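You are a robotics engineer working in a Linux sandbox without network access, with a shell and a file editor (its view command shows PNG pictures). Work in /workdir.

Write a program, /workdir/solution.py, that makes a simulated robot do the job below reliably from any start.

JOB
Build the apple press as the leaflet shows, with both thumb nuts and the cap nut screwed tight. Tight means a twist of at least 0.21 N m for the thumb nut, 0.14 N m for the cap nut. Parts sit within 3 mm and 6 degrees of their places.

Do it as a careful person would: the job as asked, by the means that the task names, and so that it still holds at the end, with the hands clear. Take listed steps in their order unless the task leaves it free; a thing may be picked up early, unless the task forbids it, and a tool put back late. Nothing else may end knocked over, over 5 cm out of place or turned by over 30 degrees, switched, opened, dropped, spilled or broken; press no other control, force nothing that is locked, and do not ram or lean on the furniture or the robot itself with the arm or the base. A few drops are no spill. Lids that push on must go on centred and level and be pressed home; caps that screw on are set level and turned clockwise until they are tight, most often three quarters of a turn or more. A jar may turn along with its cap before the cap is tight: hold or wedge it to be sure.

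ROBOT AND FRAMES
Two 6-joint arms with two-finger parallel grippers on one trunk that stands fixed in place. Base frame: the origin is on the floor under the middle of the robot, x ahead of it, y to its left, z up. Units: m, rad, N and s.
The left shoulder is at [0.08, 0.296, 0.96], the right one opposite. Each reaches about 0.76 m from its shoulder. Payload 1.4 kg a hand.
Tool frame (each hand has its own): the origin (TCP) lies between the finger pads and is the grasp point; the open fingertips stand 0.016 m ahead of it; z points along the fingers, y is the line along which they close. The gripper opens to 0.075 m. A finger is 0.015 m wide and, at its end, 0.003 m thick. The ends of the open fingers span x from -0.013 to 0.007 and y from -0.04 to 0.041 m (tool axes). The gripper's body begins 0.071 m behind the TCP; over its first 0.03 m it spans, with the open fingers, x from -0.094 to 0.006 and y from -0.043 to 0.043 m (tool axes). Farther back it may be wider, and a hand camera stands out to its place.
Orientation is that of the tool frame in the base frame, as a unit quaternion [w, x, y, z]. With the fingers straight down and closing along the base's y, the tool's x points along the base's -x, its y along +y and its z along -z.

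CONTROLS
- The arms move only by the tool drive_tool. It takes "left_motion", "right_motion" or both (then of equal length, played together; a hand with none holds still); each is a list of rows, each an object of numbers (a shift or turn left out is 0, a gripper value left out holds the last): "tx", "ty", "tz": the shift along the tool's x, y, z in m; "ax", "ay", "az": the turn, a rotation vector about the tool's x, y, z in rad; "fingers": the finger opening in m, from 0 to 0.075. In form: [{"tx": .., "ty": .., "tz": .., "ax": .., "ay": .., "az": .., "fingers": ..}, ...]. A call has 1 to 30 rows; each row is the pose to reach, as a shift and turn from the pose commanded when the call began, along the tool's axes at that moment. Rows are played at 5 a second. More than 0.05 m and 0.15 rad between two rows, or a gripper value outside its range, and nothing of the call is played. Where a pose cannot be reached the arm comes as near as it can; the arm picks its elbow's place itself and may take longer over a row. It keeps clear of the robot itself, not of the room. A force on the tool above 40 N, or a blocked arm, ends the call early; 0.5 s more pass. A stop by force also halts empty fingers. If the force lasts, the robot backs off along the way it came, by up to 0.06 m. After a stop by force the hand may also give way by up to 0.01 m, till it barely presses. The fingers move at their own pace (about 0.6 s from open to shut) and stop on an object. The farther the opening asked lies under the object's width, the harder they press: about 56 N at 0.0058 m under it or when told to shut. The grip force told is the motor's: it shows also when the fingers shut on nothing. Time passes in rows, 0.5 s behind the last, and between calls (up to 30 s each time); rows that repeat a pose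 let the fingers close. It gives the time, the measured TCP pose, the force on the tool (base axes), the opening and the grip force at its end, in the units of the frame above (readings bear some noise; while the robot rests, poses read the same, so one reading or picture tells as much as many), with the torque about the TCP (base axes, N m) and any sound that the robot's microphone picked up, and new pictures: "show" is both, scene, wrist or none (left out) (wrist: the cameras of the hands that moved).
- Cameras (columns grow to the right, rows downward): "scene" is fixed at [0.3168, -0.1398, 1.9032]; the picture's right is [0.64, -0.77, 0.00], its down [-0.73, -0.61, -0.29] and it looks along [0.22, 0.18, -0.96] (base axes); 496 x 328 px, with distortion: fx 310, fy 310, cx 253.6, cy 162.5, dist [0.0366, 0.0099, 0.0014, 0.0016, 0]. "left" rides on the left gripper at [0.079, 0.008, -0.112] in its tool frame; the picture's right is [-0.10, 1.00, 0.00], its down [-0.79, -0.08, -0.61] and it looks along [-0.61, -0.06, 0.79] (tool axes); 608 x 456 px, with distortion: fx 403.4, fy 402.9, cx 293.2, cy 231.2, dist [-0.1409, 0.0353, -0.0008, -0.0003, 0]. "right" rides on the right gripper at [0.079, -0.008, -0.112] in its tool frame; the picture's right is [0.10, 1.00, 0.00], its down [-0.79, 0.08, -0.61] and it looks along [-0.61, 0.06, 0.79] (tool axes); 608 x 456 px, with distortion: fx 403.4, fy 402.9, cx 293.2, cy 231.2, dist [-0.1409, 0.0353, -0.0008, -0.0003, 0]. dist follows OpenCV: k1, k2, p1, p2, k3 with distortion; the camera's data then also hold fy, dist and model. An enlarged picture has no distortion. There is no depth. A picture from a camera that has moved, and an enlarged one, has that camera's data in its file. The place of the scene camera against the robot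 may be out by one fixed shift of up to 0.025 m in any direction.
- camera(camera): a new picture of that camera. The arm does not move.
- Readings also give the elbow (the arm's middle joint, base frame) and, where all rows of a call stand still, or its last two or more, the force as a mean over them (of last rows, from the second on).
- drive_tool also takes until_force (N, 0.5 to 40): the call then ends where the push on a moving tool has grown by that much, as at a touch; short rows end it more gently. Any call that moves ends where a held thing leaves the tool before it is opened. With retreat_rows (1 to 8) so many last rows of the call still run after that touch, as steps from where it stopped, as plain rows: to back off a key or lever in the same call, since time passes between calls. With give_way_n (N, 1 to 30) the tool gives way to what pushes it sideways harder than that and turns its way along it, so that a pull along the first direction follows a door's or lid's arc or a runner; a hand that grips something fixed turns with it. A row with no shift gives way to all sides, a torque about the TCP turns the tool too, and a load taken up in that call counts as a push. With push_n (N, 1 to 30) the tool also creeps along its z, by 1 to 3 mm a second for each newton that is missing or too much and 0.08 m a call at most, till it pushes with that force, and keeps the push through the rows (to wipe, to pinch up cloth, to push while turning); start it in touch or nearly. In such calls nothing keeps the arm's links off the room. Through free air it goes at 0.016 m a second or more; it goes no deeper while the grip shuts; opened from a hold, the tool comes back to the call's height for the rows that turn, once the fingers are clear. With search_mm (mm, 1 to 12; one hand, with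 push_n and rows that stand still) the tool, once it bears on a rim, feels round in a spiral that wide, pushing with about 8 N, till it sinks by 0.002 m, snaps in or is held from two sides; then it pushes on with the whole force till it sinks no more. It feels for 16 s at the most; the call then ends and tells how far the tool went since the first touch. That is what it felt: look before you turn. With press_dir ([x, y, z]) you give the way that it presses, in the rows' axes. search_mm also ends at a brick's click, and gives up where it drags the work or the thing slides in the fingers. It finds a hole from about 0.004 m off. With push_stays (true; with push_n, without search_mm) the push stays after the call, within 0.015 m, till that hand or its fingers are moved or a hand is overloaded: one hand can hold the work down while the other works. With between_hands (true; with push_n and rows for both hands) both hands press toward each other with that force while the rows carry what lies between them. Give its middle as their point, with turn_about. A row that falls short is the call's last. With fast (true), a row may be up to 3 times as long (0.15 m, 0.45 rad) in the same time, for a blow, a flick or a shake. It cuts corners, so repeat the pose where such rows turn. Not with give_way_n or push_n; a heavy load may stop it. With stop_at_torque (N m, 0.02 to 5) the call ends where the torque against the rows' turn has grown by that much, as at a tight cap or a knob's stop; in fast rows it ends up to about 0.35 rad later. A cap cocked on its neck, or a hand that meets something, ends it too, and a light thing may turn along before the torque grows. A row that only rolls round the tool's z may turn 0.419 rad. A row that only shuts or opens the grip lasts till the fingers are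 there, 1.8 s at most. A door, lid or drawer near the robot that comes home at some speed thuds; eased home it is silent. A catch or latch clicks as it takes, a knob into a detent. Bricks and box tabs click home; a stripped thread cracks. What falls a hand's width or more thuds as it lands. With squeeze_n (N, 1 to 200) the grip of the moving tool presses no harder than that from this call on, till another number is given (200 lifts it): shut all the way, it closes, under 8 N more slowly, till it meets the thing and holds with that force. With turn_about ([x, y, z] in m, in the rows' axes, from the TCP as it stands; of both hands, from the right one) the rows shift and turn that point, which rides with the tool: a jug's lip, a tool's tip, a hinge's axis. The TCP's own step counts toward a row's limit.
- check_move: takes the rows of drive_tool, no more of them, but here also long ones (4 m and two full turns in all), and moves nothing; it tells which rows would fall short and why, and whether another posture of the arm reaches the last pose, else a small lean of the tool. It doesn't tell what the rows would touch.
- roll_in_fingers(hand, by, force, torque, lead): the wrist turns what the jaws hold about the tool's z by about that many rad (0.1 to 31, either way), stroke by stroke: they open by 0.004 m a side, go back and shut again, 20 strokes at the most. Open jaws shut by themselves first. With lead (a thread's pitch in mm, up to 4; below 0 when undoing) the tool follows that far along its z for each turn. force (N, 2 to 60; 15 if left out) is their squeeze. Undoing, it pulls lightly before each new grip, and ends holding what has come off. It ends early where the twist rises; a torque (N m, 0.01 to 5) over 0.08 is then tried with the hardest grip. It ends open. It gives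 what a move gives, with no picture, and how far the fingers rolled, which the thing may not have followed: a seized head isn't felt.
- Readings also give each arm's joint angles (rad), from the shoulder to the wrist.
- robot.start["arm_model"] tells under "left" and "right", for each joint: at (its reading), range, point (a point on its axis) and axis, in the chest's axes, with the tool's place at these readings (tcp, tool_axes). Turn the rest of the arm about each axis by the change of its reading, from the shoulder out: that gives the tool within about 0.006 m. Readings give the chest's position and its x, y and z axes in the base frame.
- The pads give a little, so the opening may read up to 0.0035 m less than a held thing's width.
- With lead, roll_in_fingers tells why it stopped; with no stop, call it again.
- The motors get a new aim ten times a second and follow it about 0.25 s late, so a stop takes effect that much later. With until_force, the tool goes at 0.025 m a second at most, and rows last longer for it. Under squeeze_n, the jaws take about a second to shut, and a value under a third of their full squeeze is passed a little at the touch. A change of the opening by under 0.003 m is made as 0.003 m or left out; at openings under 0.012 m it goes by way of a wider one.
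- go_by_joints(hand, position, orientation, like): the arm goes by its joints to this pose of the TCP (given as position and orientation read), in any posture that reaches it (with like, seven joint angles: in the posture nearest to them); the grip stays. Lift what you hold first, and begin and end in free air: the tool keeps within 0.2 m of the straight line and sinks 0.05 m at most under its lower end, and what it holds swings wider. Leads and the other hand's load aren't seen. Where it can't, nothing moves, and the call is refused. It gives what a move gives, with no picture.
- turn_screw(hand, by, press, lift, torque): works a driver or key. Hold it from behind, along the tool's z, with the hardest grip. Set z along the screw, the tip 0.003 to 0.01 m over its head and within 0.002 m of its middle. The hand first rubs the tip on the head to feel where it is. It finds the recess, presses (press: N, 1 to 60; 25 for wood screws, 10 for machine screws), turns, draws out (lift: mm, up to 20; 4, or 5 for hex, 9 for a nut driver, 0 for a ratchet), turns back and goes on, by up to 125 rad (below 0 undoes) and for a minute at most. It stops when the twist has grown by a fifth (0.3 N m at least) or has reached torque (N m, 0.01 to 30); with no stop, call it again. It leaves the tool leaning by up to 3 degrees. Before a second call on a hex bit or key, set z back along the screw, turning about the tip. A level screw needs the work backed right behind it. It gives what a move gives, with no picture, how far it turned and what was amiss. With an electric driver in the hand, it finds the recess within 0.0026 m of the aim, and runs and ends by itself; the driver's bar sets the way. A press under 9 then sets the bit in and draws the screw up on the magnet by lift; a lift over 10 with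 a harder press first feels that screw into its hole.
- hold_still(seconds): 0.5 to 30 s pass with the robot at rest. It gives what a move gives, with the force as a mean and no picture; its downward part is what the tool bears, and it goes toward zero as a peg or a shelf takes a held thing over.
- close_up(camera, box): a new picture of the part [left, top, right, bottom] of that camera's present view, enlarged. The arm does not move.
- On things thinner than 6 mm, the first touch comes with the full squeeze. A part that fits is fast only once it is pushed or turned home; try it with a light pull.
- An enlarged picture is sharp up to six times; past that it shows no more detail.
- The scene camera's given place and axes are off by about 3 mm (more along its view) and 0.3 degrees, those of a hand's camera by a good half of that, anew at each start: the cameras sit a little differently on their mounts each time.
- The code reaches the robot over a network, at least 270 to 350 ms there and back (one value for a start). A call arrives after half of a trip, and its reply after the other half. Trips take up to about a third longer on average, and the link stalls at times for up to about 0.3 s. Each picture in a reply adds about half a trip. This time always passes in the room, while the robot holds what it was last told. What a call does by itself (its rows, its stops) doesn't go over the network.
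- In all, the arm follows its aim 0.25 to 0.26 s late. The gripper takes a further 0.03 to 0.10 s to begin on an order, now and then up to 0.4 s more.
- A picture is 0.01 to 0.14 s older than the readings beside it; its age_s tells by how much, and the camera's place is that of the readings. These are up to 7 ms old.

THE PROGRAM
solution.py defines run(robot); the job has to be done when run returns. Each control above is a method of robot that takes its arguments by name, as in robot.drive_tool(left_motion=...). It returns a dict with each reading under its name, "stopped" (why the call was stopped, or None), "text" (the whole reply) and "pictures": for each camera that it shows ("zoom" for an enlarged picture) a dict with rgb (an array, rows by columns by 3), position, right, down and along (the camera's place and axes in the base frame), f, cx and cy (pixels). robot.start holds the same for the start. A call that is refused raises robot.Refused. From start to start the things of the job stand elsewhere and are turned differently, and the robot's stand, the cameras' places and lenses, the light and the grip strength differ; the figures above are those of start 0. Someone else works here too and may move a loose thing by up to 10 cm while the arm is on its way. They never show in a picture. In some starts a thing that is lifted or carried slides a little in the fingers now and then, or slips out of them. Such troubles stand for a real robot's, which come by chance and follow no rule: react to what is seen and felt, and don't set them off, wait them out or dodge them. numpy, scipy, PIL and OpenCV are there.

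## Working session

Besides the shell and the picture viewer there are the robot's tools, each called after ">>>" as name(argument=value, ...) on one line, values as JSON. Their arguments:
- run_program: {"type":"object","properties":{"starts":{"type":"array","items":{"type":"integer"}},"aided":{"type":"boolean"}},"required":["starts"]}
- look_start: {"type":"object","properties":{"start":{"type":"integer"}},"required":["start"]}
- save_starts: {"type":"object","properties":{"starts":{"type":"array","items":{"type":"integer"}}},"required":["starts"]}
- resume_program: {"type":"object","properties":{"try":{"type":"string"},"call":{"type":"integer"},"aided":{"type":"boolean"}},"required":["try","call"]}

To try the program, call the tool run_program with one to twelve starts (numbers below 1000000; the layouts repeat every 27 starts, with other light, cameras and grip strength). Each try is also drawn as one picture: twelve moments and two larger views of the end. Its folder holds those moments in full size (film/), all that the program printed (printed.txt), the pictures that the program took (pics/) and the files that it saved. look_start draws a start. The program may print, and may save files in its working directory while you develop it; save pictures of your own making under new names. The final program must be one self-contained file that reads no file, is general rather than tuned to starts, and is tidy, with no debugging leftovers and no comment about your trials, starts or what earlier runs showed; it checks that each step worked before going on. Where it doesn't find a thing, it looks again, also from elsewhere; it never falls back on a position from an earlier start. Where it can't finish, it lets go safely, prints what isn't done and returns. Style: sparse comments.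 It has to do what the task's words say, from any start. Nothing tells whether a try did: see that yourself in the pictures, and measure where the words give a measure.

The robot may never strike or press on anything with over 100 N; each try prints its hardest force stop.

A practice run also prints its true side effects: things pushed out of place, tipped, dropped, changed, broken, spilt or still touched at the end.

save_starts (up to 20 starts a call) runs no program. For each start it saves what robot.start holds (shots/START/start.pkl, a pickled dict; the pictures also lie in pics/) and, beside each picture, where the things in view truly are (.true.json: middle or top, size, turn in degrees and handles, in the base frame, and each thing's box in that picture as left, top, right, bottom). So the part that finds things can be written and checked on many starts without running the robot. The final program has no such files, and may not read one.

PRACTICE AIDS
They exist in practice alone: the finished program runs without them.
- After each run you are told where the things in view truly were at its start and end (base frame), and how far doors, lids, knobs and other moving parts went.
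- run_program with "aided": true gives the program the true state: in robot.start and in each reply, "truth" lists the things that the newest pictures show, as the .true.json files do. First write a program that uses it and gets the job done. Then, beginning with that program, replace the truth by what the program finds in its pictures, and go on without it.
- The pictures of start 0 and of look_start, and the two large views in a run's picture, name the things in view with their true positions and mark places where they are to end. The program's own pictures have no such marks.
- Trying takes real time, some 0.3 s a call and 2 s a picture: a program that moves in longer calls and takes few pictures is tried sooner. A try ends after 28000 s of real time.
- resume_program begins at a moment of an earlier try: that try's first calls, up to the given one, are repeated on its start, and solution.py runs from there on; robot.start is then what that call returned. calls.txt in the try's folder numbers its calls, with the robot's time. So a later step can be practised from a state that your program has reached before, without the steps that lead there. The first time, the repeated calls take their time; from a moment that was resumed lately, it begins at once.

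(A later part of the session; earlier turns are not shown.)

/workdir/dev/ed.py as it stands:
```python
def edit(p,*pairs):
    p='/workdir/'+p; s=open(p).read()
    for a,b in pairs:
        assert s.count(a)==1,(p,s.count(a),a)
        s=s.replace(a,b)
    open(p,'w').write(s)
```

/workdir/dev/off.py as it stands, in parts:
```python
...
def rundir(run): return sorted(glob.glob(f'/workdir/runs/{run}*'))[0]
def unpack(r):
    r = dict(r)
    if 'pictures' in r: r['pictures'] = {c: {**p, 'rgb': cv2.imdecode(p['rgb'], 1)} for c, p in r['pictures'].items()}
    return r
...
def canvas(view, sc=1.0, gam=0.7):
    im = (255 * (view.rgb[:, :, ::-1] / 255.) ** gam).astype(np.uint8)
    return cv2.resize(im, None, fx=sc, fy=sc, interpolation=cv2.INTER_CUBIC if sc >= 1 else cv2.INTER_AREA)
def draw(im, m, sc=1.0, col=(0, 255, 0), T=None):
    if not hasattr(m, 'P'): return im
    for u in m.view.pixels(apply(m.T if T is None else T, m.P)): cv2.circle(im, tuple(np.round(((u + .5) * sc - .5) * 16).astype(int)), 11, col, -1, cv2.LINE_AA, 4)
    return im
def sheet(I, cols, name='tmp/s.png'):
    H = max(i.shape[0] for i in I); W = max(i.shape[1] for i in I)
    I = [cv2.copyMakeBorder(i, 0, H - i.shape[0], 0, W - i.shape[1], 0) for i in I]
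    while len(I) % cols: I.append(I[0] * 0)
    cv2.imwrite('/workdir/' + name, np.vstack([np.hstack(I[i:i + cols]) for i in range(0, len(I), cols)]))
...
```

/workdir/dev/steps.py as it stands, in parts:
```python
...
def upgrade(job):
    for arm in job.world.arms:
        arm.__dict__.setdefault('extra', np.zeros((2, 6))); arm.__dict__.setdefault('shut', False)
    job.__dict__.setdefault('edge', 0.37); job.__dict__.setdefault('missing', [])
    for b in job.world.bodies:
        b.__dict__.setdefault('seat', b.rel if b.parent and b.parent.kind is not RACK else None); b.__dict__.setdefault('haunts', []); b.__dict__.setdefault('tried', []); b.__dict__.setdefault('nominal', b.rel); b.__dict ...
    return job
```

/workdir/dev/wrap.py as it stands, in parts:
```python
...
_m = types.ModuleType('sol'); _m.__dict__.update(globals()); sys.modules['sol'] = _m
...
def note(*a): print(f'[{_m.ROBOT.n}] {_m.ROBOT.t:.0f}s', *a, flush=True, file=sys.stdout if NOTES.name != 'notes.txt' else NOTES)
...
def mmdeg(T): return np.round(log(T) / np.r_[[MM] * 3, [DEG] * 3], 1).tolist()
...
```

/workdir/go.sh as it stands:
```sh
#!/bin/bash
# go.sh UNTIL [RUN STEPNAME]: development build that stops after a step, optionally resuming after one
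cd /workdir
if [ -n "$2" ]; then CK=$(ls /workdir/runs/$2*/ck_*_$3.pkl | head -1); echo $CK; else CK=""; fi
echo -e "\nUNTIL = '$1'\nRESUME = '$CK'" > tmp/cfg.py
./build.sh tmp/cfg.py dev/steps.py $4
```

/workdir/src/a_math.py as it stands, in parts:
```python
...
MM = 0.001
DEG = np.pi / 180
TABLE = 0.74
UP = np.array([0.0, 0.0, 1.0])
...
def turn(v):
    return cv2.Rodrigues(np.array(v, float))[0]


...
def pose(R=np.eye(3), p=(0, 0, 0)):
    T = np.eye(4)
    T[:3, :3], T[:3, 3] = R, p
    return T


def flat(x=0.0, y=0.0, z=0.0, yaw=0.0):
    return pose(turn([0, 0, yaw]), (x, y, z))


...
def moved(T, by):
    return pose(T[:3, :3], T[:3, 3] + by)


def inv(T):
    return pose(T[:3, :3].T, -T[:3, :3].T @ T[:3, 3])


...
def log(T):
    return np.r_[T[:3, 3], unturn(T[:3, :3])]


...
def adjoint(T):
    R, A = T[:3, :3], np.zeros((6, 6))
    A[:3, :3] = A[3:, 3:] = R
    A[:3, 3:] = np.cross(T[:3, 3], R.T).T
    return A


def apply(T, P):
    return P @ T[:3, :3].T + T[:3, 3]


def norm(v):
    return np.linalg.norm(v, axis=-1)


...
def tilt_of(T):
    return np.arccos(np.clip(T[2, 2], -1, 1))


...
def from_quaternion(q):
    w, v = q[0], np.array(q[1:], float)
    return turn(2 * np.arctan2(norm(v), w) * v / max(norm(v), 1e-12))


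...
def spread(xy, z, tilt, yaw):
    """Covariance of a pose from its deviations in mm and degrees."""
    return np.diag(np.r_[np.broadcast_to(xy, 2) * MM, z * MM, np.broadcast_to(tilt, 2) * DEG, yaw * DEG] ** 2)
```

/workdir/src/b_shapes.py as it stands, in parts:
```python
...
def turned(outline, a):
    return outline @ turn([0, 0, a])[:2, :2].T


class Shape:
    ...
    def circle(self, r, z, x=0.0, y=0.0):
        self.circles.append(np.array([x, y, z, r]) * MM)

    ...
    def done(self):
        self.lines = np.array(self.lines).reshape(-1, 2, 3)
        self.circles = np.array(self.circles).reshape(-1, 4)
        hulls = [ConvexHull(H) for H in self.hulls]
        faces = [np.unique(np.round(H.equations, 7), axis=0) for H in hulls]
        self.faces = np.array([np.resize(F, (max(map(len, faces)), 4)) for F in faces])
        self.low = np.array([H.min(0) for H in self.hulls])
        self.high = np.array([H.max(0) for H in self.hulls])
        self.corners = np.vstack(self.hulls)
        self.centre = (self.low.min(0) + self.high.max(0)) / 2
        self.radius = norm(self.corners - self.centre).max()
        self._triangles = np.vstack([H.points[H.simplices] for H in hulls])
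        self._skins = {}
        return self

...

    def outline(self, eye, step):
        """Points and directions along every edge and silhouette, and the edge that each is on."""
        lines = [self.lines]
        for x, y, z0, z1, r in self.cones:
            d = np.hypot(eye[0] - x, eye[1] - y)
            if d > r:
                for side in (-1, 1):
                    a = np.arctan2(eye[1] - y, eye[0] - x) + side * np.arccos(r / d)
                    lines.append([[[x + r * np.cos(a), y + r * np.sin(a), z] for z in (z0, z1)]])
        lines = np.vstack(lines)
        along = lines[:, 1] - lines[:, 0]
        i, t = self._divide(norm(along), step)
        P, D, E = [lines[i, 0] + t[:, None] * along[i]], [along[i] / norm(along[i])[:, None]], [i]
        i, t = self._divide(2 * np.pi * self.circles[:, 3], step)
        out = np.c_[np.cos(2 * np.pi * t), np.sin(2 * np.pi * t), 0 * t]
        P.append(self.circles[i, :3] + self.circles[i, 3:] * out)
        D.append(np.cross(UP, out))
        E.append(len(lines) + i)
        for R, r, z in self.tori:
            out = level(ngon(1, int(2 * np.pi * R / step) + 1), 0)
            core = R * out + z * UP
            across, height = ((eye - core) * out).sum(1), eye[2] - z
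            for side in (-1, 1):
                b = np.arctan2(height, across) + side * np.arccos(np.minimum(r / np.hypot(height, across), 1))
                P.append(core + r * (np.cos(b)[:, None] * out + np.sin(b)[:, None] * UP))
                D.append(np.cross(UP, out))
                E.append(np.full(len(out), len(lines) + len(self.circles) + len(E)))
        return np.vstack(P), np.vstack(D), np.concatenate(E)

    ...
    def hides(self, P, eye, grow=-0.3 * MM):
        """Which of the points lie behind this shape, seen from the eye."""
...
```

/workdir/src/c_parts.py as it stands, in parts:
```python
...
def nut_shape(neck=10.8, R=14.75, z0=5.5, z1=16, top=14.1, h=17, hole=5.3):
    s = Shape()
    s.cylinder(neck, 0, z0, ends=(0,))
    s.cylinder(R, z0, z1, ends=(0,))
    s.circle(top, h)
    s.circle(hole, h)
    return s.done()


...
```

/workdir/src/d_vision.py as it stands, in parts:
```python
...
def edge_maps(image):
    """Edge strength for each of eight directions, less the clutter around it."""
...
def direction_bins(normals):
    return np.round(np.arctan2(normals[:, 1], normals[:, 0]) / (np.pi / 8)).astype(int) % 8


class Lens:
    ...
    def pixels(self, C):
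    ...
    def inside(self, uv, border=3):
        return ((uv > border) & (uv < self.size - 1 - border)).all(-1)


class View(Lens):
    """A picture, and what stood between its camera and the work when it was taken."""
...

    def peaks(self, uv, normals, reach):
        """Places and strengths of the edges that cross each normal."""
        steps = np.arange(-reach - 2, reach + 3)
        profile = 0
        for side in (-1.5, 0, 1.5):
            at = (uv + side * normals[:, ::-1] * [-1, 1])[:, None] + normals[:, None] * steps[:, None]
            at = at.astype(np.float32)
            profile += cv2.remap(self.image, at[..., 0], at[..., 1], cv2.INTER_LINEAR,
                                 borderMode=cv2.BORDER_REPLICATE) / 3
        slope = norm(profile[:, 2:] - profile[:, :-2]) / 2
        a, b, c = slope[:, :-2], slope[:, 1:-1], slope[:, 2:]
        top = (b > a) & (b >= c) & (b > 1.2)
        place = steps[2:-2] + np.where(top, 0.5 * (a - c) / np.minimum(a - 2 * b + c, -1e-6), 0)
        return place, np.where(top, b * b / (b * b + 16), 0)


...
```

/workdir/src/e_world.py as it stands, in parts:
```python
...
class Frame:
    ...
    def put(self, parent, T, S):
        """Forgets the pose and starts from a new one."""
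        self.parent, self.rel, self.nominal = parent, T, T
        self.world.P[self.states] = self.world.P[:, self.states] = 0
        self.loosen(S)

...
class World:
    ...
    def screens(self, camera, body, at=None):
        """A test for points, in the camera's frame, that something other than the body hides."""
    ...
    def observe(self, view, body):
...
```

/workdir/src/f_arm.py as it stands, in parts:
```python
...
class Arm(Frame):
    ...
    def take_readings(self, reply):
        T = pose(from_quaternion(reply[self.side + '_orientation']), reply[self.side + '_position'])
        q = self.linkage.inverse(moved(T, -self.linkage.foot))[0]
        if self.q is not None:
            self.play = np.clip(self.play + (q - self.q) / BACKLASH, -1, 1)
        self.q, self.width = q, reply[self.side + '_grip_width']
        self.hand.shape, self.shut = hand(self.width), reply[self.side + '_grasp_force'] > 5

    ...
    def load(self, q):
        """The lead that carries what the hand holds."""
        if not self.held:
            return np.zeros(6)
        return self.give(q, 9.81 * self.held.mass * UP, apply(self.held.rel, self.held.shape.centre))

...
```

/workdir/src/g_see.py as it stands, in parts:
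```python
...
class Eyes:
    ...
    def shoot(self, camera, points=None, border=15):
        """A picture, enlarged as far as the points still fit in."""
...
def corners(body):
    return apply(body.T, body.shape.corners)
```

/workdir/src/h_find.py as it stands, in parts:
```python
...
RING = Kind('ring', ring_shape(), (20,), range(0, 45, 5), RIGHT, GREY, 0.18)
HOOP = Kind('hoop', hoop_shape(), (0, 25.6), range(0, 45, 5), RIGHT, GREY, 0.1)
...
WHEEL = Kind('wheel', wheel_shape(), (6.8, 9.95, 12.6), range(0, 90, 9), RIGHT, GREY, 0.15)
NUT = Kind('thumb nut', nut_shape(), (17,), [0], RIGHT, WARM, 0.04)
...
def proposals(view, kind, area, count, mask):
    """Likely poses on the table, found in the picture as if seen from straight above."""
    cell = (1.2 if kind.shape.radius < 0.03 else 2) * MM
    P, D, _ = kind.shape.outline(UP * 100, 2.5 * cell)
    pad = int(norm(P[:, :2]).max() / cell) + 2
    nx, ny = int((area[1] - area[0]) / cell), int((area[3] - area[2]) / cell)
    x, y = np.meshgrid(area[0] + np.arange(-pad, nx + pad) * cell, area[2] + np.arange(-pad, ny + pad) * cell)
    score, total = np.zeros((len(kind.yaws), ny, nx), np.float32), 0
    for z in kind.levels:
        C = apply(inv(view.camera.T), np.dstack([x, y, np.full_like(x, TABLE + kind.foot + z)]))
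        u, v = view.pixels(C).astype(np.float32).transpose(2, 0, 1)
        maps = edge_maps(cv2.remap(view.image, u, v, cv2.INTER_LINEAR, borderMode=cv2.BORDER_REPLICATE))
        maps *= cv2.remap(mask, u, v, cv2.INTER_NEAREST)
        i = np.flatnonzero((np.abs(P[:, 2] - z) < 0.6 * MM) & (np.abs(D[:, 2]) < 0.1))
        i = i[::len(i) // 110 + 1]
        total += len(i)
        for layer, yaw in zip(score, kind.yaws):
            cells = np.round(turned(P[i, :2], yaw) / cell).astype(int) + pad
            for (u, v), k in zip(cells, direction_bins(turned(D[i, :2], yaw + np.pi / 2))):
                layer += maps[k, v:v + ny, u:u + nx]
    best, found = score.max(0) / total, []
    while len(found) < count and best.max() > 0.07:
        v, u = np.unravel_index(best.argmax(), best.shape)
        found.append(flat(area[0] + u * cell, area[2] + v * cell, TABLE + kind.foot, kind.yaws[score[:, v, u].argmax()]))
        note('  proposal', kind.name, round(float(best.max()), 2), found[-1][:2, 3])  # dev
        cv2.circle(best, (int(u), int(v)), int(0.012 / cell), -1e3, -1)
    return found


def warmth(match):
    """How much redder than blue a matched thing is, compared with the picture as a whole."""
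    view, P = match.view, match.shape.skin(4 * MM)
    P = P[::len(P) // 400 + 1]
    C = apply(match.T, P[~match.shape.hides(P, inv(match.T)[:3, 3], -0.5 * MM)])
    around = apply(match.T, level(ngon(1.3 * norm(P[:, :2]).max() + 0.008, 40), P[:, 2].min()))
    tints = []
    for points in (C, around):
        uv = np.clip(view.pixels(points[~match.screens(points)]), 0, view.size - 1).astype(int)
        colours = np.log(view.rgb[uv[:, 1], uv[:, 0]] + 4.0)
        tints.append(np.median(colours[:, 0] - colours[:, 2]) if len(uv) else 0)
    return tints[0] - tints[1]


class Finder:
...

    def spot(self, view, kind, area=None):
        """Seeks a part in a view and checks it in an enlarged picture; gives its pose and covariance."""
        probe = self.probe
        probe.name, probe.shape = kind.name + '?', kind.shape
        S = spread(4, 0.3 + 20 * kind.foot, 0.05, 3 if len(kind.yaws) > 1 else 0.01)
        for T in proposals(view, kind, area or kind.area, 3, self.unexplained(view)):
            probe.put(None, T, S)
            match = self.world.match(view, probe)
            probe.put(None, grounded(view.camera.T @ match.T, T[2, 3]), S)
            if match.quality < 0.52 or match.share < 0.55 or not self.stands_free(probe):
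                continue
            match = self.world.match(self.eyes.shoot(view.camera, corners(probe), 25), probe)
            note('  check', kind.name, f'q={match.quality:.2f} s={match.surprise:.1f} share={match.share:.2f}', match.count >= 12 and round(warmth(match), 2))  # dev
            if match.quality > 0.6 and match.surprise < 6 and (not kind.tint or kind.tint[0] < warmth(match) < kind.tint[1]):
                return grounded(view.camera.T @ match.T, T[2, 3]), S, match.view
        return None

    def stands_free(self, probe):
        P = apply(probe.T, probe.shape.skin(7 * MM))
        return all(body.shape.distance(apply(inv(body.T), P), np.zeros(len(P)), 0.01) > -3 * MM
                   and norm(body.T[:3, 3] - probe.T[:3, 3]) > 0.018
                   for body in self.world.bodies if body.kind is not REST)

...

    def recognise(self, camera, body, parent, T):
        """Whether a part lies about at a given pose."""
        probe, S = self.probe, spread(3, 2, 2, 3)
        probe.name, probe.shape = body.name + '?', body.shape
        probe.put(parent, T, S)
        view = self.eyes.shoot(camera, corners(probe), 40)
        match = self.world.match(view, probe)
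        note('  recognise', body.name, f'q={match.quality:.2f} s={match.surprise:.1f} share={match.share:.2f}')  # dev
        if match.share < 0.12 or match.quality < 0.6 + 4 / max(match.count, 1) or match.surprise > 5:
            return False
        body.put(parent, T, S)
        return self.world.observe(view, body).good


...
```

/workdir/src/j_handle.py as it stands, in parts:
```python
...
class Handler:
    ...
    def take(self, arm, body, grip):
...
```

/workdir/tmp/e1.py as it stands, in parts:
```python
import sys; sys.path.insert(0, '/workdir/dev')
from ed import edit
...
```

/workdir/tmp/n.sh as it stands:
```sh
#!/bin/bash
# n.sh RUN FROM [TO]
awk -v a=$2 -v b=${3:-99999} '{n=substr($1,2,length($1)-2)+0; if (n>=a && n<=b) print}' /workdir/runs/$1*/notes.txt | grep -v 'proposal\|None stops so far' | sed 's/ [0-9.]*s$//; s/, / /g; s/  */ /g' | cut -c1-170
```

```bash
cd /workdir; cat > tmp/e2.py <<'E'
import sys; sys.path.insert(0, '/workdir/dev')
from ed import edit
edit('src/c_parts.py',
("    s.circle(hole, h)\n", "    s.circle(hole, 0)\n    s.circle(hole, h)\n"))
edit('src/b_shapes.py',
("        self._triangles =", "        self.sides = ConvexHull(self.corners - self.centre).equations\n        self._triangles ="),
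("""    def outline(self, eye, step):
""", """    def doubt(self, T, S):
        \"\"\"A covariance about the middle, turned from the room's axes to those of the pose.\"\"\"
        A = adjoint(pose(T[:3, :3].T, self.centre))
        return A @ S @ A.T

    def lying(self, R, spot=(0, 0)):
        \"\"\"The pose in which it touches the table, with its middle over a spot.\"\"\"
        return pose(R, np.r_[spot - (R @ self.centre)[:2], TABLE - (self.corners @ R[2]).min()])

    def toppled(self, R):
        \"\"\"The attitude that it takes on the side below its middle.\"\"\"
        down = R @ self.sides[np.argmax(self.sides[:, :3] @ R[2] / self.sides[:, 3]), :3]
        axis = np.cross(UP, down)
        return turn(axis / (norm(axis) + 1e-12) * np.arctan2(norm(axis), -down[2])) @ R

    def outline(self, eye, step):
"""))
edit('src/d_vision.py',
("""    def peaks(self, uv, normals, reach):
""", """    def from_above(self, x, y, z, mask):
        \"\"\"Edge maps of a level grid of points, where the mask allows.\"\"\"
        C = apply(inv(self.camera.T), np.dstack([x, y, np.full_like(x, z)]))
        u, v = self.pixels(C).astype(np.float32).transpose(2, 0, 1)
        maps = edge_maps(cv2.remap(self.image, u, v, cv2.INTER_LINEAR, borderMode=cv2.BORDER_REPLICATE))
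        return maps * cv2.remap(mask, u, v, cv2.INTER_NEAREST)

    def peaks(self, uv, normals, reach):
"""))
edit('src/h_find.py',
("""        C = apply(inv(view.camera.T), np.dstack([x, y, np.full_like(x, TABLE + kind.foot + z)]))
        u, v = view.pixels(C).astype(np.float32).transpose(2, 0, 1)
        maps = edge_maps(cv2.remap(view.image, u, v, cv2.INTER_LINEAR, borderMode=cv2.BORDER_REPLICATE))
        maps *= cv2.remap(mask, u, v, cv2.INTER_NEAREST)
""", """        maps = view.from_above(x, y, TABLE + kind.foot + z, mask)
"""),
("""def warmth(match):
""", """class Heap:
    \"\"\"The surroundings of a spot, in which a fallen part may lie in any attitude and on anything.\"\"\"
    STEP = 0.008

    def __init__(self, world, view, shape, spot, reach, mask):
        self.shape, self.cell = shape, (1.4 if shape.radius < 0.03 else 2.2) * MM
        self.eye = view.camera.T[:3, 3] - [*spot, 0]
        n, pad = int(reach / self.cell), int(shape.radius / self.cell) + 5
        ticks = np.arange(-n - pad, n + pad + 1) * self.cell
        self.x, self.y = np.meshgrid(spot[0] + ticks, spot[1] + ticks)
        self.window = np.arange(self.x.size).reshape(self.x.shape)[pad:-pad, pad:-pad]
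        P = np.vstack([apply(body.T, body.shape.skin(3 * MM)) for body in world.bodies]) - [*spot, TABLE]
        P = P[np.abs(P[:, :2]).max(1) < ticks[-1]]
        heights = np.zeros(self.x.size, np.float32)
        np.maximum.at(heights, self.x.size // 2 + self.offsets(P), P[:, 2])
        self.heights = cv2.morphologyEx(heights.reshape(self.x.shape), cv2.MORPH_CLOSE, np.ones((3, 3))).ravel()
        levels = np.arange(0, heights.max() + 2 * shape.radius + 2 * self.STEP, self.STEP)
        self.maps = np.concatenate([view.from_above(self.x, self.y, TABLE + z, mask).ravel() for z in levels])

    def offsets(self, P):
        return np.round(P[:, :2] / self.cell).astype(int) @ [1, len(self.x)]

    def best(self, R):
        \"\"\"The score and pose of the best place for an attitude.\"\"\"
        T = self.shape.lying(R)
        skin = apply(T, self.shape.skin(7 * MM)) - TABLE * UP
        skin = skin[::len(skin) // 100 + 1]
        rest = np.zeros(self.window.shape, np.float32)
        for offset, z in zip(self.offsets(skin), skin[:, 2].astype(np.float32)):
            np.maximum(rest, self.heights[self.window + offset] - z, rest)
        eye = apply(inv(T), self.eye)
        P, D, _ = self.shape.outline(eye, self.shape.radius / 8)
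        seen = np.flatnonzero(~self.shape.hides(P, eye))
        seen = seen[::len(seen) // 90 + 1]
        P, D = apply(T, P[seen]), D[seen] @ R.T
        rays, levels = (P - self.eye) / (P - self.eye)[:, 2:], np.round((P[:, 2] - TABLE) / self.STEP).astype(int)
        P, D = P + rays * (TABLE + levels * self.STEP - P[:, 2])[:, None], D - rays * D[:, 2:]
        bins = direction_bins(turned(D[:, :2], np.pi / 2))
        cells = self.window + np.round(rest / self.STEP).astype(int) * 8 * self.x.size
        score = sum(self.maps[cells + offset] for offset in (8 * levels + bins) * self.x.size + self.offsets(P)) / len(P)
        i, k = self.window.flat[score.argmax()], score.argmax()
        return score.flat[k], moved(T, [self.x.flat[i], self.y.flat[i], rest.flat[k]])

    def proposals(self, flips):
        \"\"\"Likely poses, from random attitudes and then from ones near the best.\"\"\"
        chance, found = np.random.default_rng(0), []
        while len(found) < 700:
            R = self.shape.toppled(from_quaternion(chance.normal(size=4)))
            if flips or R[2, 2] > 0.3:
                found.append(self.best(turn(chance.normal(size=3) * chance.choice([0, 0, 0.15, 0.45])) @ R))
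        for jitter in (0.15, 0.08, 0.05):
            found += [self.best(turn(chance.normal(size=3) * jitter) @ T[:3, :3]) for T in self.leaders(found) * 12]
        return self.leaders(found)

    def leaders(self, found):
        kept = []
        for score, T in sorted(found, key=lambda entry: -entry[0]):
            near = [K for K in kept if norm(apply(K, self.shape.centre) - apply(T, self.shape.centre)) < 0.025]
            if len(kept) < 10 and len(near) < 4 and all(K[:3, 2] @ T[:3, 2] < 0.95 for K in near):
                kept.append(T)
        return kept


def warmth(match):
"""),
("""    def spot(self, view, kind, area=None):
""", """    def unclaimed(self, view):
        \"\"\"A mask of the pixels that lie on no edge of the things already known.\"\"\"
        mask = np.ones(view.size[::-1], np.uint8)
        for body in self.world.bodies + [arm.hand for arm in self.world.arms]:
            T = inv(view.camera.T) @ body.T
            P = body.shape.outline(inv(T)[:3, 3], 1.5 * MM)[0]
            C = apply(T, P[~body.shape.hides(P, inv(T)[:3, 3])])
            uv = view.pixels(C[~self.world.screens(view.camera, body)(C)])
            u, v = np.round(uv[view.inside(uv)]).astype(int).T
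            mask[v, u] = 0
        return cv2.erode(mask, np.ones((3, 3)))

    def spot(self, view, kind, area=None):
"""),
("""    def recognise(self, camera, body, parent, T):
""", """    def refine(self, view, T):
        for S in (spread(3, 3, 6, 6), spread(1.5, 2, 3, 3)):
            self.probe.put(None, T, self.probe.shape.doubt(T, S))
            match = self.world.match(view, self.probe)
            T = view.camera.T @ match.T
        self.probe.rel = T
        return match

    def rummage(self, view, body, spot, reach):
        \"\"\"Seeks a fallen part round a spot; tells whether it has found something like it.\"\"\"
        probe, kind, camera = self.probe, body.kind, view.camera
        probe.name, probe.shape = body.name + '?', body.shape
        poses = Heap(self.world, view, body.shape, spot, reach, self.unclaimed(view)).proposals(kind not in (RING, HOOP, WHEEL))
        matches = sorted((self.refine(view, T) for T in poses), key=lambda match: -match.quality)
        note('  rummage', [(round(m.quality, 2), m.count) for m in matches])  # dev
        checks = []
        for match in [match for match in matches if match.quality > 0.5 and match.share > 0.3][:4]:
            probe.rel = camera.T @ match.T
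            match = self.refine(self.eyes.shoot(camera, corners(probe), 30), probe.rel)
            note('  check', kind.name, f'q={match.quality:.2f} share={match.share:.2f}', self.stands_free(probe), mmdeg(probe.T), round(tilt_of(probe.T) / DEG))  # dev
            if match.good and self.stands_free(probe):
                checks.append(match)
        if checks:
            match = max(checks, key=lambda match: match.quality)
            T = camera.T @ match.T
            body.put(None, T, body.shape.doubt(T, spread(4, 4, 4, 4)))
            body.mouths = [kind.sunk]
            self.world.observe(match.view, body)
        return bool(checks)

    def recognise(self, camera, body, parent, T):
"""))
E
python tmp/e2.py; ./go.sh clear; tmp/n.sh 039_start54 55 75 | cut -c1-140 | head -20; tmp/n.sh 038_start40 374 392 | cut -c1-140 | head -20; ls runs/039_start54 runs/038_start40 | head -40
```

```text
[56] 137s drive_tool: stopped in row 22 (right hand): the held thing left the tool; the commanded pose is now the measured one stopped in ro
[57] 139s SETBACK the ring is not where it was follow
[63] 152s see right f403 stand: n=290 q=0.70 s=0.9 ok [-1.0 -1.4 -0.1 -0.1 0.0 0.0]
[64] 152s recognise ring q=0.23 s=1.9 share=0.75
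[66] 158s see right f403 stand: n=312 q=0.71 s=1.2 ok [-0.8 0.5 0.4 0.2 -0.0 0.1]
[67] 158s recognise ring q=0.01 s=1.5 share=0.96
[69] 164s see right f403 stand: n=275 q=0.74 s=1.0 ok [-0.1 -0.2 0.8 -0.0 0.0 -0.1]
[70] 164s recognise ring q=0.39 s=6.9 share=0.73
[72] 169s see right f403 stand: n=386 q=0.70 s=2.3 ok [-2.3 0.3 0.9 0.0 -0.1 0.2]
[73] 169s recognise ring q=0.01 s=1.3 share=0.96
[75] 175s see right f403 stand: n=318 q=0.72 s=1.2 ok [1.1 0.8 -0.2 -0.1 -0.1 -0.1]
[374] 850s closed 29.0 of 29.5 57.5
[376] 856s drive_tool: stopped in row 10 (right hand): the held thing left the tool; the commanded pose is now the measured one heard: thud|
[377] 858s SETBACK the thumb nut is not where it was follow
[383] 869s see right f403 stand: n=138 q=0.75 s=2.5 ok [-1.4 -1.3 0.4 -0.1 0.4 -0.2]
[384] 869s recognise thumb nut q=0.00 s=0.0 share=0.00
[385] 869s check thumb nut q=0.63 s=0.5 share=1.00 1.22
[385] 869s see right f1688 thumb nut: n=150 q=0.63 s=0.4 ok [-0.0 -0.0 -0.3 0.1 0.0 -0.0]
[385] 869s screw right thumb nut pitch 32 78.39814951727548 -31.60185048272451
[387] 876s see right f1336 thumb nut: n=275 q=0.47 s=1.4 BAD [-0.9 0.3 -1.9 0.1 0.3 0.0]
[387] 876s SETBACK the thumb nut is not where it was reach
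[391] 885s recognise thumb nut q=0.65 s=0.8 share=1.00
[391] 885s see right f1607 thumb nut: n=142 q=0.65 s=0.8 ok [-1.3 0.2 -0.5 -0.2 -0.3 0.3]
[391] 885s screw right thumb nut pitch 32 78.3937734587039 -31.606226541296103
runs/038_start40:
calls.txt
ck_0032_look.pkl
ck_0046_stand.pkl
ck_0068_ring.pkl
ck_0095_stave1.pkl
ck_0120_stave2.pkl
ck_0148_stave3.pkl
ck_0170_stave4.pkl
ck_0194_stave5.pkl
ck_0219_stave6.pkl
ck_0241_stave7.pkl
ck_0263_stave8.pkl
ck_0304_hoop.pkl
ck_0332_plate.pkl
ck_0360_beam.pkl
film
film.png
log.pkl
notes.txt
pics
printed.txt
seen.pkl
solution.py

runs/039_start54:
calls.txt
ck_0036_look.pkl
ck_0047_stand.pkl
film
film.png
log.pkl
notes.txt
pics
printed.txt
seen.pkl
solution.py
```

```bash
cd /workdir/tmp/w1; cat > ../rum0.py <<'E'
import sys; args = sys.argv[1:]; sys.argv = sys.argv[:1]
exec(open('/workdir/dev/off.py').read())
class R0: n = 0; t = 0
_m.ROBOT = R0()
I = []
for run_, step, n, kind, spot in (('039_start54', 'stand', 63, RING, None), ('039_start54', 'stand', 69, RING, None), ('038_start40', 'beam', 383, NUT, None)):
    L, M = pickle.load(open(rundir(run_) + '/log.pkl', 'rb')); S = pickle.load(open(rundir(run_) + '/seen.pkl', 'rb'))
    job = upgrade(pickle.load(open(glob.glob(rundir(run_) + f'/ck_*_{step}.pkl')[0], 'rb')))
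    s = [s for s in S if s['n'] == n][0]
    w = job.world; w.take_readings(L[n - 1][2])
    arm = job.right if s['cam'] == 'right' else job.left
    pic = list(unpack(L[n][2])['pictures'].values())[0]
    view = View(pic, arm.camera)
    cand = [b for b in w.bodies if b.kind is kind and not any(norm(T[:3, 3] - b.T[:3, 3]) < 0.01 and k is kind for k, T, _ in s['all'])]
    body = cand[0]; w.bodies.remove(body)
    w.observe(view, job.stand)
    C = arm.camera.T; spot = (C[:3, 3] + 0.4 * C[:3, 2])[:2]
    t = time.process_time(); mask = job.finder.unclaimed(view); t1 = time.process_time()
    heap = Heap(w, view, kind.shape, spot, 0.14, mask); t2 = time.process_time()
    poses = heap.proposals(kind is NUT); t3 = time.process_time()
    job.finder.probe.shape = kind.shape
    ms = [job.finder.refine(view, T) for T in poses]
    print('times', t1 - t, t2 - t1, t3 - t2, time.process_time() - t3)
    for T, m in zip(poses, ms): print(round(float(heap.best(T[:3, :3])[0]), 2), mmdeg(T), round(tilt_of(T) / DEG), '->', round(m.quality, 2), m.count, mmdeg(C @ m.T), round(tilt_of(C @ m.T) / DEG))
    im = canvas(view, 1.0); im[mask == 0] //= 2
    draw(im, max(ms, key=lambda m: m.quality)); I.append(im)
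sheet(I, 3)
E
python ../rum0.py
```

```text
[0] 0s   see right f403 stand: n=289 q=0.70 s=1.5 ok [-1.3, -0.7, 0.6, 0.0, 0.1, -0.1] 0.28s
times 0.33486899400000003 1.3181402219999998 21.554487731 2.297735007
0.42 [512.5, 199.4, 871.9, 88.7, -25.6, 147.9] 64 -> 0.86 58 [511.2, 199.8, 871.2, 87.5, -24.7, 148.9] 63
0.41 [680.7, 75.7, 800.0, -22.0, -71.6, -111.6] 62 -> 0.87 70 [678.9, 77.0, 799.2, -23.0, -71.5, -111.6] 62
0.4 [556.5, 228.0, 804.4, 88.8, -23.9, 146.4] 64 -> 0.87 57 [557.2, 227.7, 804.5, 86.9, -22.8, 147.9] 62
0.38 [519.5, 208.4, 825.2, 81.4, -20.0, 143.9] 60 -> 0.77 148 [512.8, 207.6, 829.3, 85.5, -17.1, 142.9] 62
0.37 [513.0, 224.0, 851.2, 80.6, -23.8, 146.1] 59 -> 0.77 153 [506.7, 219.5, 848.3, 85.4, -16.1, 141.3] 63
0.37 [497.2, 18.6, 798.6, 4.2, -0.6, -89.4] 4 -> 0.83 352 [499.2, 19.1, 798.7, 4.2, -0.0, -89.8] 4
0.35 [468.9, 147.2, 879.9, 82.3, -19.8, 138.9] 62 -> 0.77 178 [467.2, 147.7, 875.9, 85.0, -14.5, 139.9] 63
0.34 [663.4, 56.3, 798.5, -17.5, -67.8, -114.5] 57 -> 0.8 172 [664.3, 52.8, 797.3, -22.0, -72.4, -113.1] 62
0.32 [495.4, 215.9, 887.6, 83.1, -29.3, 141.2] 63 -> 0.66 40 [483.0, 220.1, 894.6, 86.1, -26.0, 147.8] 63
0.32 [473.4, 189.7, 909.9, 84.1, -35.5, 144.2] 64 -> 0.78 91 [464.2, 191.5, 906.8, -83.8, 32.8, -149.9] 62
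[0] 0s   see right f403 stand: n=275 q=0.73 s=1.7 ok [-0.8, -0.5, 1.4, 0.0, 0.1, -0.1] 0.19s
times 0.3296392780000019 0.8134375219999974 22.931140756999998 1.2389000370000005
0.45 [558.0, 220.4, 811.9, -9.4, 94.8, -45.5] 92 -> 0.0 0 [540.5, 227.8, 812.2, -10.2, 93.1, -44.8] 90
0.4 [655.4, 145.2, 805.2, -20.5, -64.6, -69.8] 63 -> 0.87 66 [655.2, 145.7, 805.4, -19.9, -64.8, -69.4] 63
0.39 [529.0, 225.5, 809.3, -17.3, 82.3, -44.5] 81 -> 0.0 2 [529.0, 225.6, 809.4, -17.3, 82.3, -44.5] 81
0.33 [500.2, 141.8, 878.1, -17.4, 87.1, -41.0] 86 -> 0.0 10 [500.2, 141.9, 878.1, -17.4, 87.1, -41.0] 86
0.33 [509.3, 221.4, 828.3, -15.2, 80.8, -46.3] 79 -> 0.0 0 [509.3, 221.5, 828.3, -15.2, 80.8, -46.3] 79
0.33 [627.3, 125.7, 804.5, -13.9, -66.7, -74.3] 63 -> 0.87 78 [626.3, 126.3, 805.0, -16.1, -66.9, -75.3] 63
0.32 [495.9, 137.7, 904.1, -13.9, 87.5, -39.8] 86 -> 0.0 3 [495.9, 137.7, 904.1, -13.9, 87.5, -39.8] 86
0.31 [513.8, 237.5, 848.5, 1.4, 86.6, -32.3] 85 -> 0.0 0 [513.8, 237.6, 848.5, 1.4, 86.6, -32.3] 85
0.29 [571.6, 177.3, 869.5, -3.7, 91.7, -50.6] 88 -> 0.66 124 [559.1, 185.0, 871.4, -1.4, 106.0, -47.3] 102
0.29 [502.8, 111.4, 884.0, -15.6, 79.3, -46.9] 78 -> 0.0 0 [494.9, 116.9, 887.2, -19.1, 93.2, -53.6] 91
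[0] 0s   see right f403 stand: n=135 q=0.73 s=7.4 ok [-3.3, -2.6, 1.7, 0.0, 0.3, -0.0] 0.18s
times 0.3623802899999973 0.786915140000005 30.80889639299999 0.9605111190000031
0.4 [601.6, -412.4, 740.3, -1.0, -1.4, 132.6] 1 -> 0.75 35 [605.9, -413.1, 734.0, -0.6, -5.1, 141.6] 4
0.39 [605.5, -414.0, 756.2, 37.7, 175.5, 0.9] 179 -> 0.78 40 [609.3, -415.3, 751.2, -44.0, -173.1, -2.4] 178
0.37 [604.4, -411.6, 747.8, -62.4, -7.7, 144.5] 46 -> 0.76 36 [604.4, -413.4, 746.1, -54.3, 10.0, 141.6] 41
0.36 [598.8, -415.1, 745.2, 11.0, -33.5, -115.6] 29 -> 0.75 35 [604.3, -413.4, 746.2, 26.4, -41.3, -110.2] 41
0.33 [688.9, -302.8, 757.7, 97.4, -29.4, 2.4] 102 -> 0.87 15 [696.7, -305.7, 762.8, 99.3, -30.7, 1.5] 104
0.32 [681.3, -321.1, 754.0, -8.9, 117.0, 128.4] 85 -> 0.0 8 [681.2, -321.1, 754.1, -8.9, 117.0, 128.4] 85
0.31 [754.0, -244.9, 754.8, 36.4, 105.7, -104.5] 91 -> 0.0 0 [753.9, -244.9, 754.9, 36.4, 105.7, -104.5] 91
0.29 [739.2, -280.5, 754.5, 8.9, -124.3, -129.7] 88 -> 0.0 2 [742.4, -265.4, 757.9, -0.8, -115.4, -137.7] 80
0.28 [747.6, -322.0, 760.0, 103.0, -48.5, -2.6] 114 -> 0.86 12 [747.2, -322.0, 759.9, 103.3, -47.4, -0.9] 114
0.27 [762.7, -368.9, 751.0, -66.0, 2.3, -32.2] 65 -> 0.47 28 [767.6, -376.2, 759.7, -63.3, 9.2, -37.5] 63
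```

```bash
cd /workdir; python - <<'E'
import re
s = open('src/h_find.py').read()
a, b = s.index('class Heap:'), s.index('def warmth(match):')
s = s[:a] + '''class Heap:
    """The surroundings of a spot, in which a fallen part may lie in any attitude and on anything."""
    STEP = 0.008

    def __init__(self, world, view, shape, spot, reach, mask):
        self.shape, self.eye = shape, view.camera.T[:3, 3] - [*spot, 0]
        self.cell = max(min(shape.radius / 25, 2.2 * MM), reach / 85)
        self.pad = int(shape.radius / self.cell) + 8
        n = int(reach / self.cell) + self.pad
        self.x, self.y = np.meshgrid(*(centre + np.arange(-n, n + 1) * self.cell for centre in spot))
        self.window = self.shifted(np.arange(self.x.size).reshape(self.x.shape), 0, 0)
        P = np.vstack([apply(body.T, body.shape.skin(3 * MM)) for body in world.bodies]) - [*spot, TABLE]
        P = P[np.abs(P[:, :2]).max(1) < n * self.cell]
        heights = np.zeros(self.x.shape, np.float32)
        np.maximum.at(heights, tuple(n + self.cells(P).T[::-1]), P[:, 2])
        self.heights = cv2.morphologyEx(heights, cv2.MORPH_CLOSE, np.ones((int(4 * MM / self.cell) // 2 * 2 + 3,) * 2))
        levels = np.arange(0, heights.max() + 2 * shape.radius + 2 * self.STEP, self.STEP)
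        self.maps = np.concatenate([np.int8(100 * view.from_above(self.x, self.y, TABLE + z, mask)).ravel() for z in levels])

    def cells(self, P):
        return np.clip(np.round(P[:, :2] / self.cell), -1e4, 1e4).astype(int)

    def shifted(self, grid, u, v):
        return grid[self.pad + v:len(grid) - self.pad + v, self.pad + u:len(grid) - self.pad + u]

    def best(self, R):
        """The score and pose of the best place for an attitude."""
        T = self.shape.lying(R)
        skin = apply(T, self.shape.skin(7 * MM))
        skin, rest = skin[::len(skin) // 100 + 1], np.zeros(self.window.shape, np.float32)
        for (u, v), z in zip(self.cells(skin), (skin[:, 2] - TABLE).tolist()):
            np.maximum(rest, self.shifted(self.heights, u, v) - z, rest)
        eye = apply(inv(T), self.eye)
        P, D, _ = self.shape.outline(eye, self.shape.radius / 8)
        seen = ~self.shape.hides(P, eye)
        P, D = apply(T, P[seen]), D[seen] @ R.T
        rays, levels = (P - self.eye) / (P - self.eye)[:, 2:], np.round((P[:, 2] - TABLE) / self.STEP).astype(int)
        distinct = np.unique(self.cells(P - rays * P[:, 2:]) // 2 @ [1, 1 << 16], return_index=True)[1]
        P, D = P + rays * (TABLE + levels * self.STEP - P[:, 2])[:, None], D - rays * D[:, 2:]
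        offsets = (8 * levels + direction_bins(turned(D[:, :2], np.pi / 2))) * self.x.size + self.cells(P) @ [1, len(self.x)]
        offsets = offsets[distinct[::len(distinct) // 90 + 1]]
        starts = self.window + np.round(rest / self.STEP).astype(int) * 8 * self.x.size + offsets.min()
        score = np.zeros(starts.shape, np.int16)
        for offset in offsets - offsets.min():
            score += self.maps[offset:].take(starts)
        k = score.argmax()
        place = [self.x.flat[self.window.flat[k]], self.y.flat[self.window.flat[k]], rest.flat[k]]
        return score.flat[k] / len(offsets) * np.sqrt(len(distinct)), moved(T, place)

    def proposals(self, flips):
        """Likely poses, from random attitudes and then from ones near the best."""
        chance, found = np.random.default_rng(0), []
        while len(found) < 600:
            R = self.shape.toppled(from_quaternion(chance.normal(size=4)))
            if flips or R[2, 2] > 0.3:
                found.append(self.best(turn(chance.normal(size=3) * chance.choice([0, 0, 0.15, 0.45])) @ R))
        for jitter in (0.15, 0.08, 0.05):
            found += [self.best(turn(chance.normal(size=3) * jitter) @ T[:3, :3]) for T in self.leaders(found) * 10]
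        return self.leaders(found)

    def leaders(self, found):
        kept = []
        for _, T in sorted(found, key=lambda entry: -entry[0]):
            near = [K for K in kept if norm(apply(K, self.shape.centre) - apply(T, self.shape.centre)) < 0.025]
            if len(kept) < 10 and len(near) < 5 and all(K[:3, 2] @ T[:3, 2] < 0.95 for K in near):
                kept.append(T)
        return kept


''' + s[b:]
open('src/h_find.py', 'w').write(s)
E
./go.sh clear; cd tmp/w1; sed -i 's/draw(im, max(ms, key=lambda m: m.quality))/draw(im, max(ms, key=lambda m: (m.quality - 0.45) * m.count ** .5))/; s/zip(poses, ms): print/list(zip(poses, ms))[:6]: print/' ../rum0.py; python ../rum0.py
```

```text
[0] 0s   see right f403 stand: n=289 q=0.70 s=1.5 ok [-1.3, -0.7, 0.6, 0.0, 0.1, -0.1] 0.22s
times 0.3263063260000001 1.272398583 10.151130629 2.7038198510000004
502.88 [492.3, 13.9, 801.2, 0.0, 0.0, 0.4] 0 -> 0.83 352 [499.2, 19.0, 798.7, 2.6, -2.7, 0.1] 4
458.83 [556.5, 227.8, 802.7, 86.9, -19.8, 146.3] 63 -> 0.87 56 [557.8, 227.5, 803.3, 86.4, -20.7, 146.1] 62
447.34 [512.5, 199.4, 871.9, 88.7, -25.6, 147.9] 64 -> 0.86 58 [511.2, 199.8, 871.2, 87.5, -24.7, 148.9] 63
371.25 [490.4, 175.3, 892.9, 89.8, -26.2, 146.4] 65 -> 0.84 63 [491.0, 175.0, 892.7, 87.5, -24.5, 148.6] 63
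356.4 [502.8, 23.4, 804.4, 11.9, -17.0, 48.2] 20 -> 0.83 351 [499.2, 19.1, 798.6, 1.4, -3.6, 45.1] 4
356.21 [458.6, 202.3, 907.4, 74.3, -31.4, 153.3] 55 -> 0.68 80 [463.0, 199.3, 918.3, 88.7, -27.1, 148.6] 64
[0] 0s   see right f403 stand: n=275 q=0.73 s=1.7 ok [-0.8, -0.5, 1.4, 0.0, 0.1, -0.1] 0.17s
times 0.34322319900000053 0.8837436329999981 10.076385169000002 1.865127446999999
438.26 [494.4, 14.0, 801.3, 0.0, 0.0, 137.1] 0 -> 0.83 306 [499.5, 19.9, 798.0, -2.0, -4.8, 135.2] 4
431.65 [640.0, 134.2, 805.0, -21.0, -64.1, -69.6] 63 -> 0.87 74 [639.6, 135.1, 805.5, -20.1, -64.8, -68.9] 63
427.55 [664.5, 151.9, 804.7, -24.6, -62.9, -59.9] 64 -> 0.87 61 [664.1, 152.1, 804.7, -25.0, -61.8, -60.6] 63
416.85 [528.9, 225.5, 810.6, -29.6, 80.7, -57.0] 81 -> 0.0 6 [528.9, 225.5, 810.6, -29.6, 80.7, -57.0] 81
390.37 [627.6, 86.6, 836.3, -16.7, -62.0, -62.1] 61 -> 0.76 172 [629.7, 87.6, 829.4, -24.3, -62.3, -61.7] 63
382.92 [509.4, 129.1, 881.9, -19.7, 79.2, -53.2] 78 -> 0.0 0 [501.7, 135.6, 886.8, -16.2, 92.8, -49.8] 90
[0] 0s   see right f403 stand: n=135 q=0.73 s=7.4 ok [-3.3, -2.6, 1.7, 0.0, 0.3, -0.0] 0.19s
times 0.32173925199999687 0.5749710600000029 11.411568771999999 0.9942539600000018
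457.44 [604.4, -413.6, 756.0, 115.7, 137.9, -0.0] 180 -> 0.8 40 [609.6, -415.4, 750.8, -116.1, -136.1, -0.5] 179
418.64 [599.4, -411.6, 740.4, 0.7, 2.9, -144.4] 2 -> 0.76 34 [605.7, -413.0, 734.7, 3.9, 1.8, -143.9] 3
405.55 [596.6, -412.5, 760.3, -126.7, 101.8, -19.7] 159 -> 0.66 44 [600.2, -411.9, 757.7, -124.1, 115.9, -23.0] 162
399.64 [596.9, -409.4, 760.9, 134.3, -107.7, 41.5] 153 -> 0.76 44 [604.0, -413.1, 757.5, -123.5, 128.6, -1.9] 178
374.67 [602.4, -409.1, 760.5, -41.7, -167.5, 34.5] 157 -> 0.78 42 [607.1, -414.2, 753.9, -38.4, -175.0, -0.8] 179
336.65 [687.2, -302.3, 757.7, 75.9, -72.5, 39.7] 102 -> 0.87 12 [687.4, -301.8, 758.1, 77.3, -74.0, 38.8] 104
```

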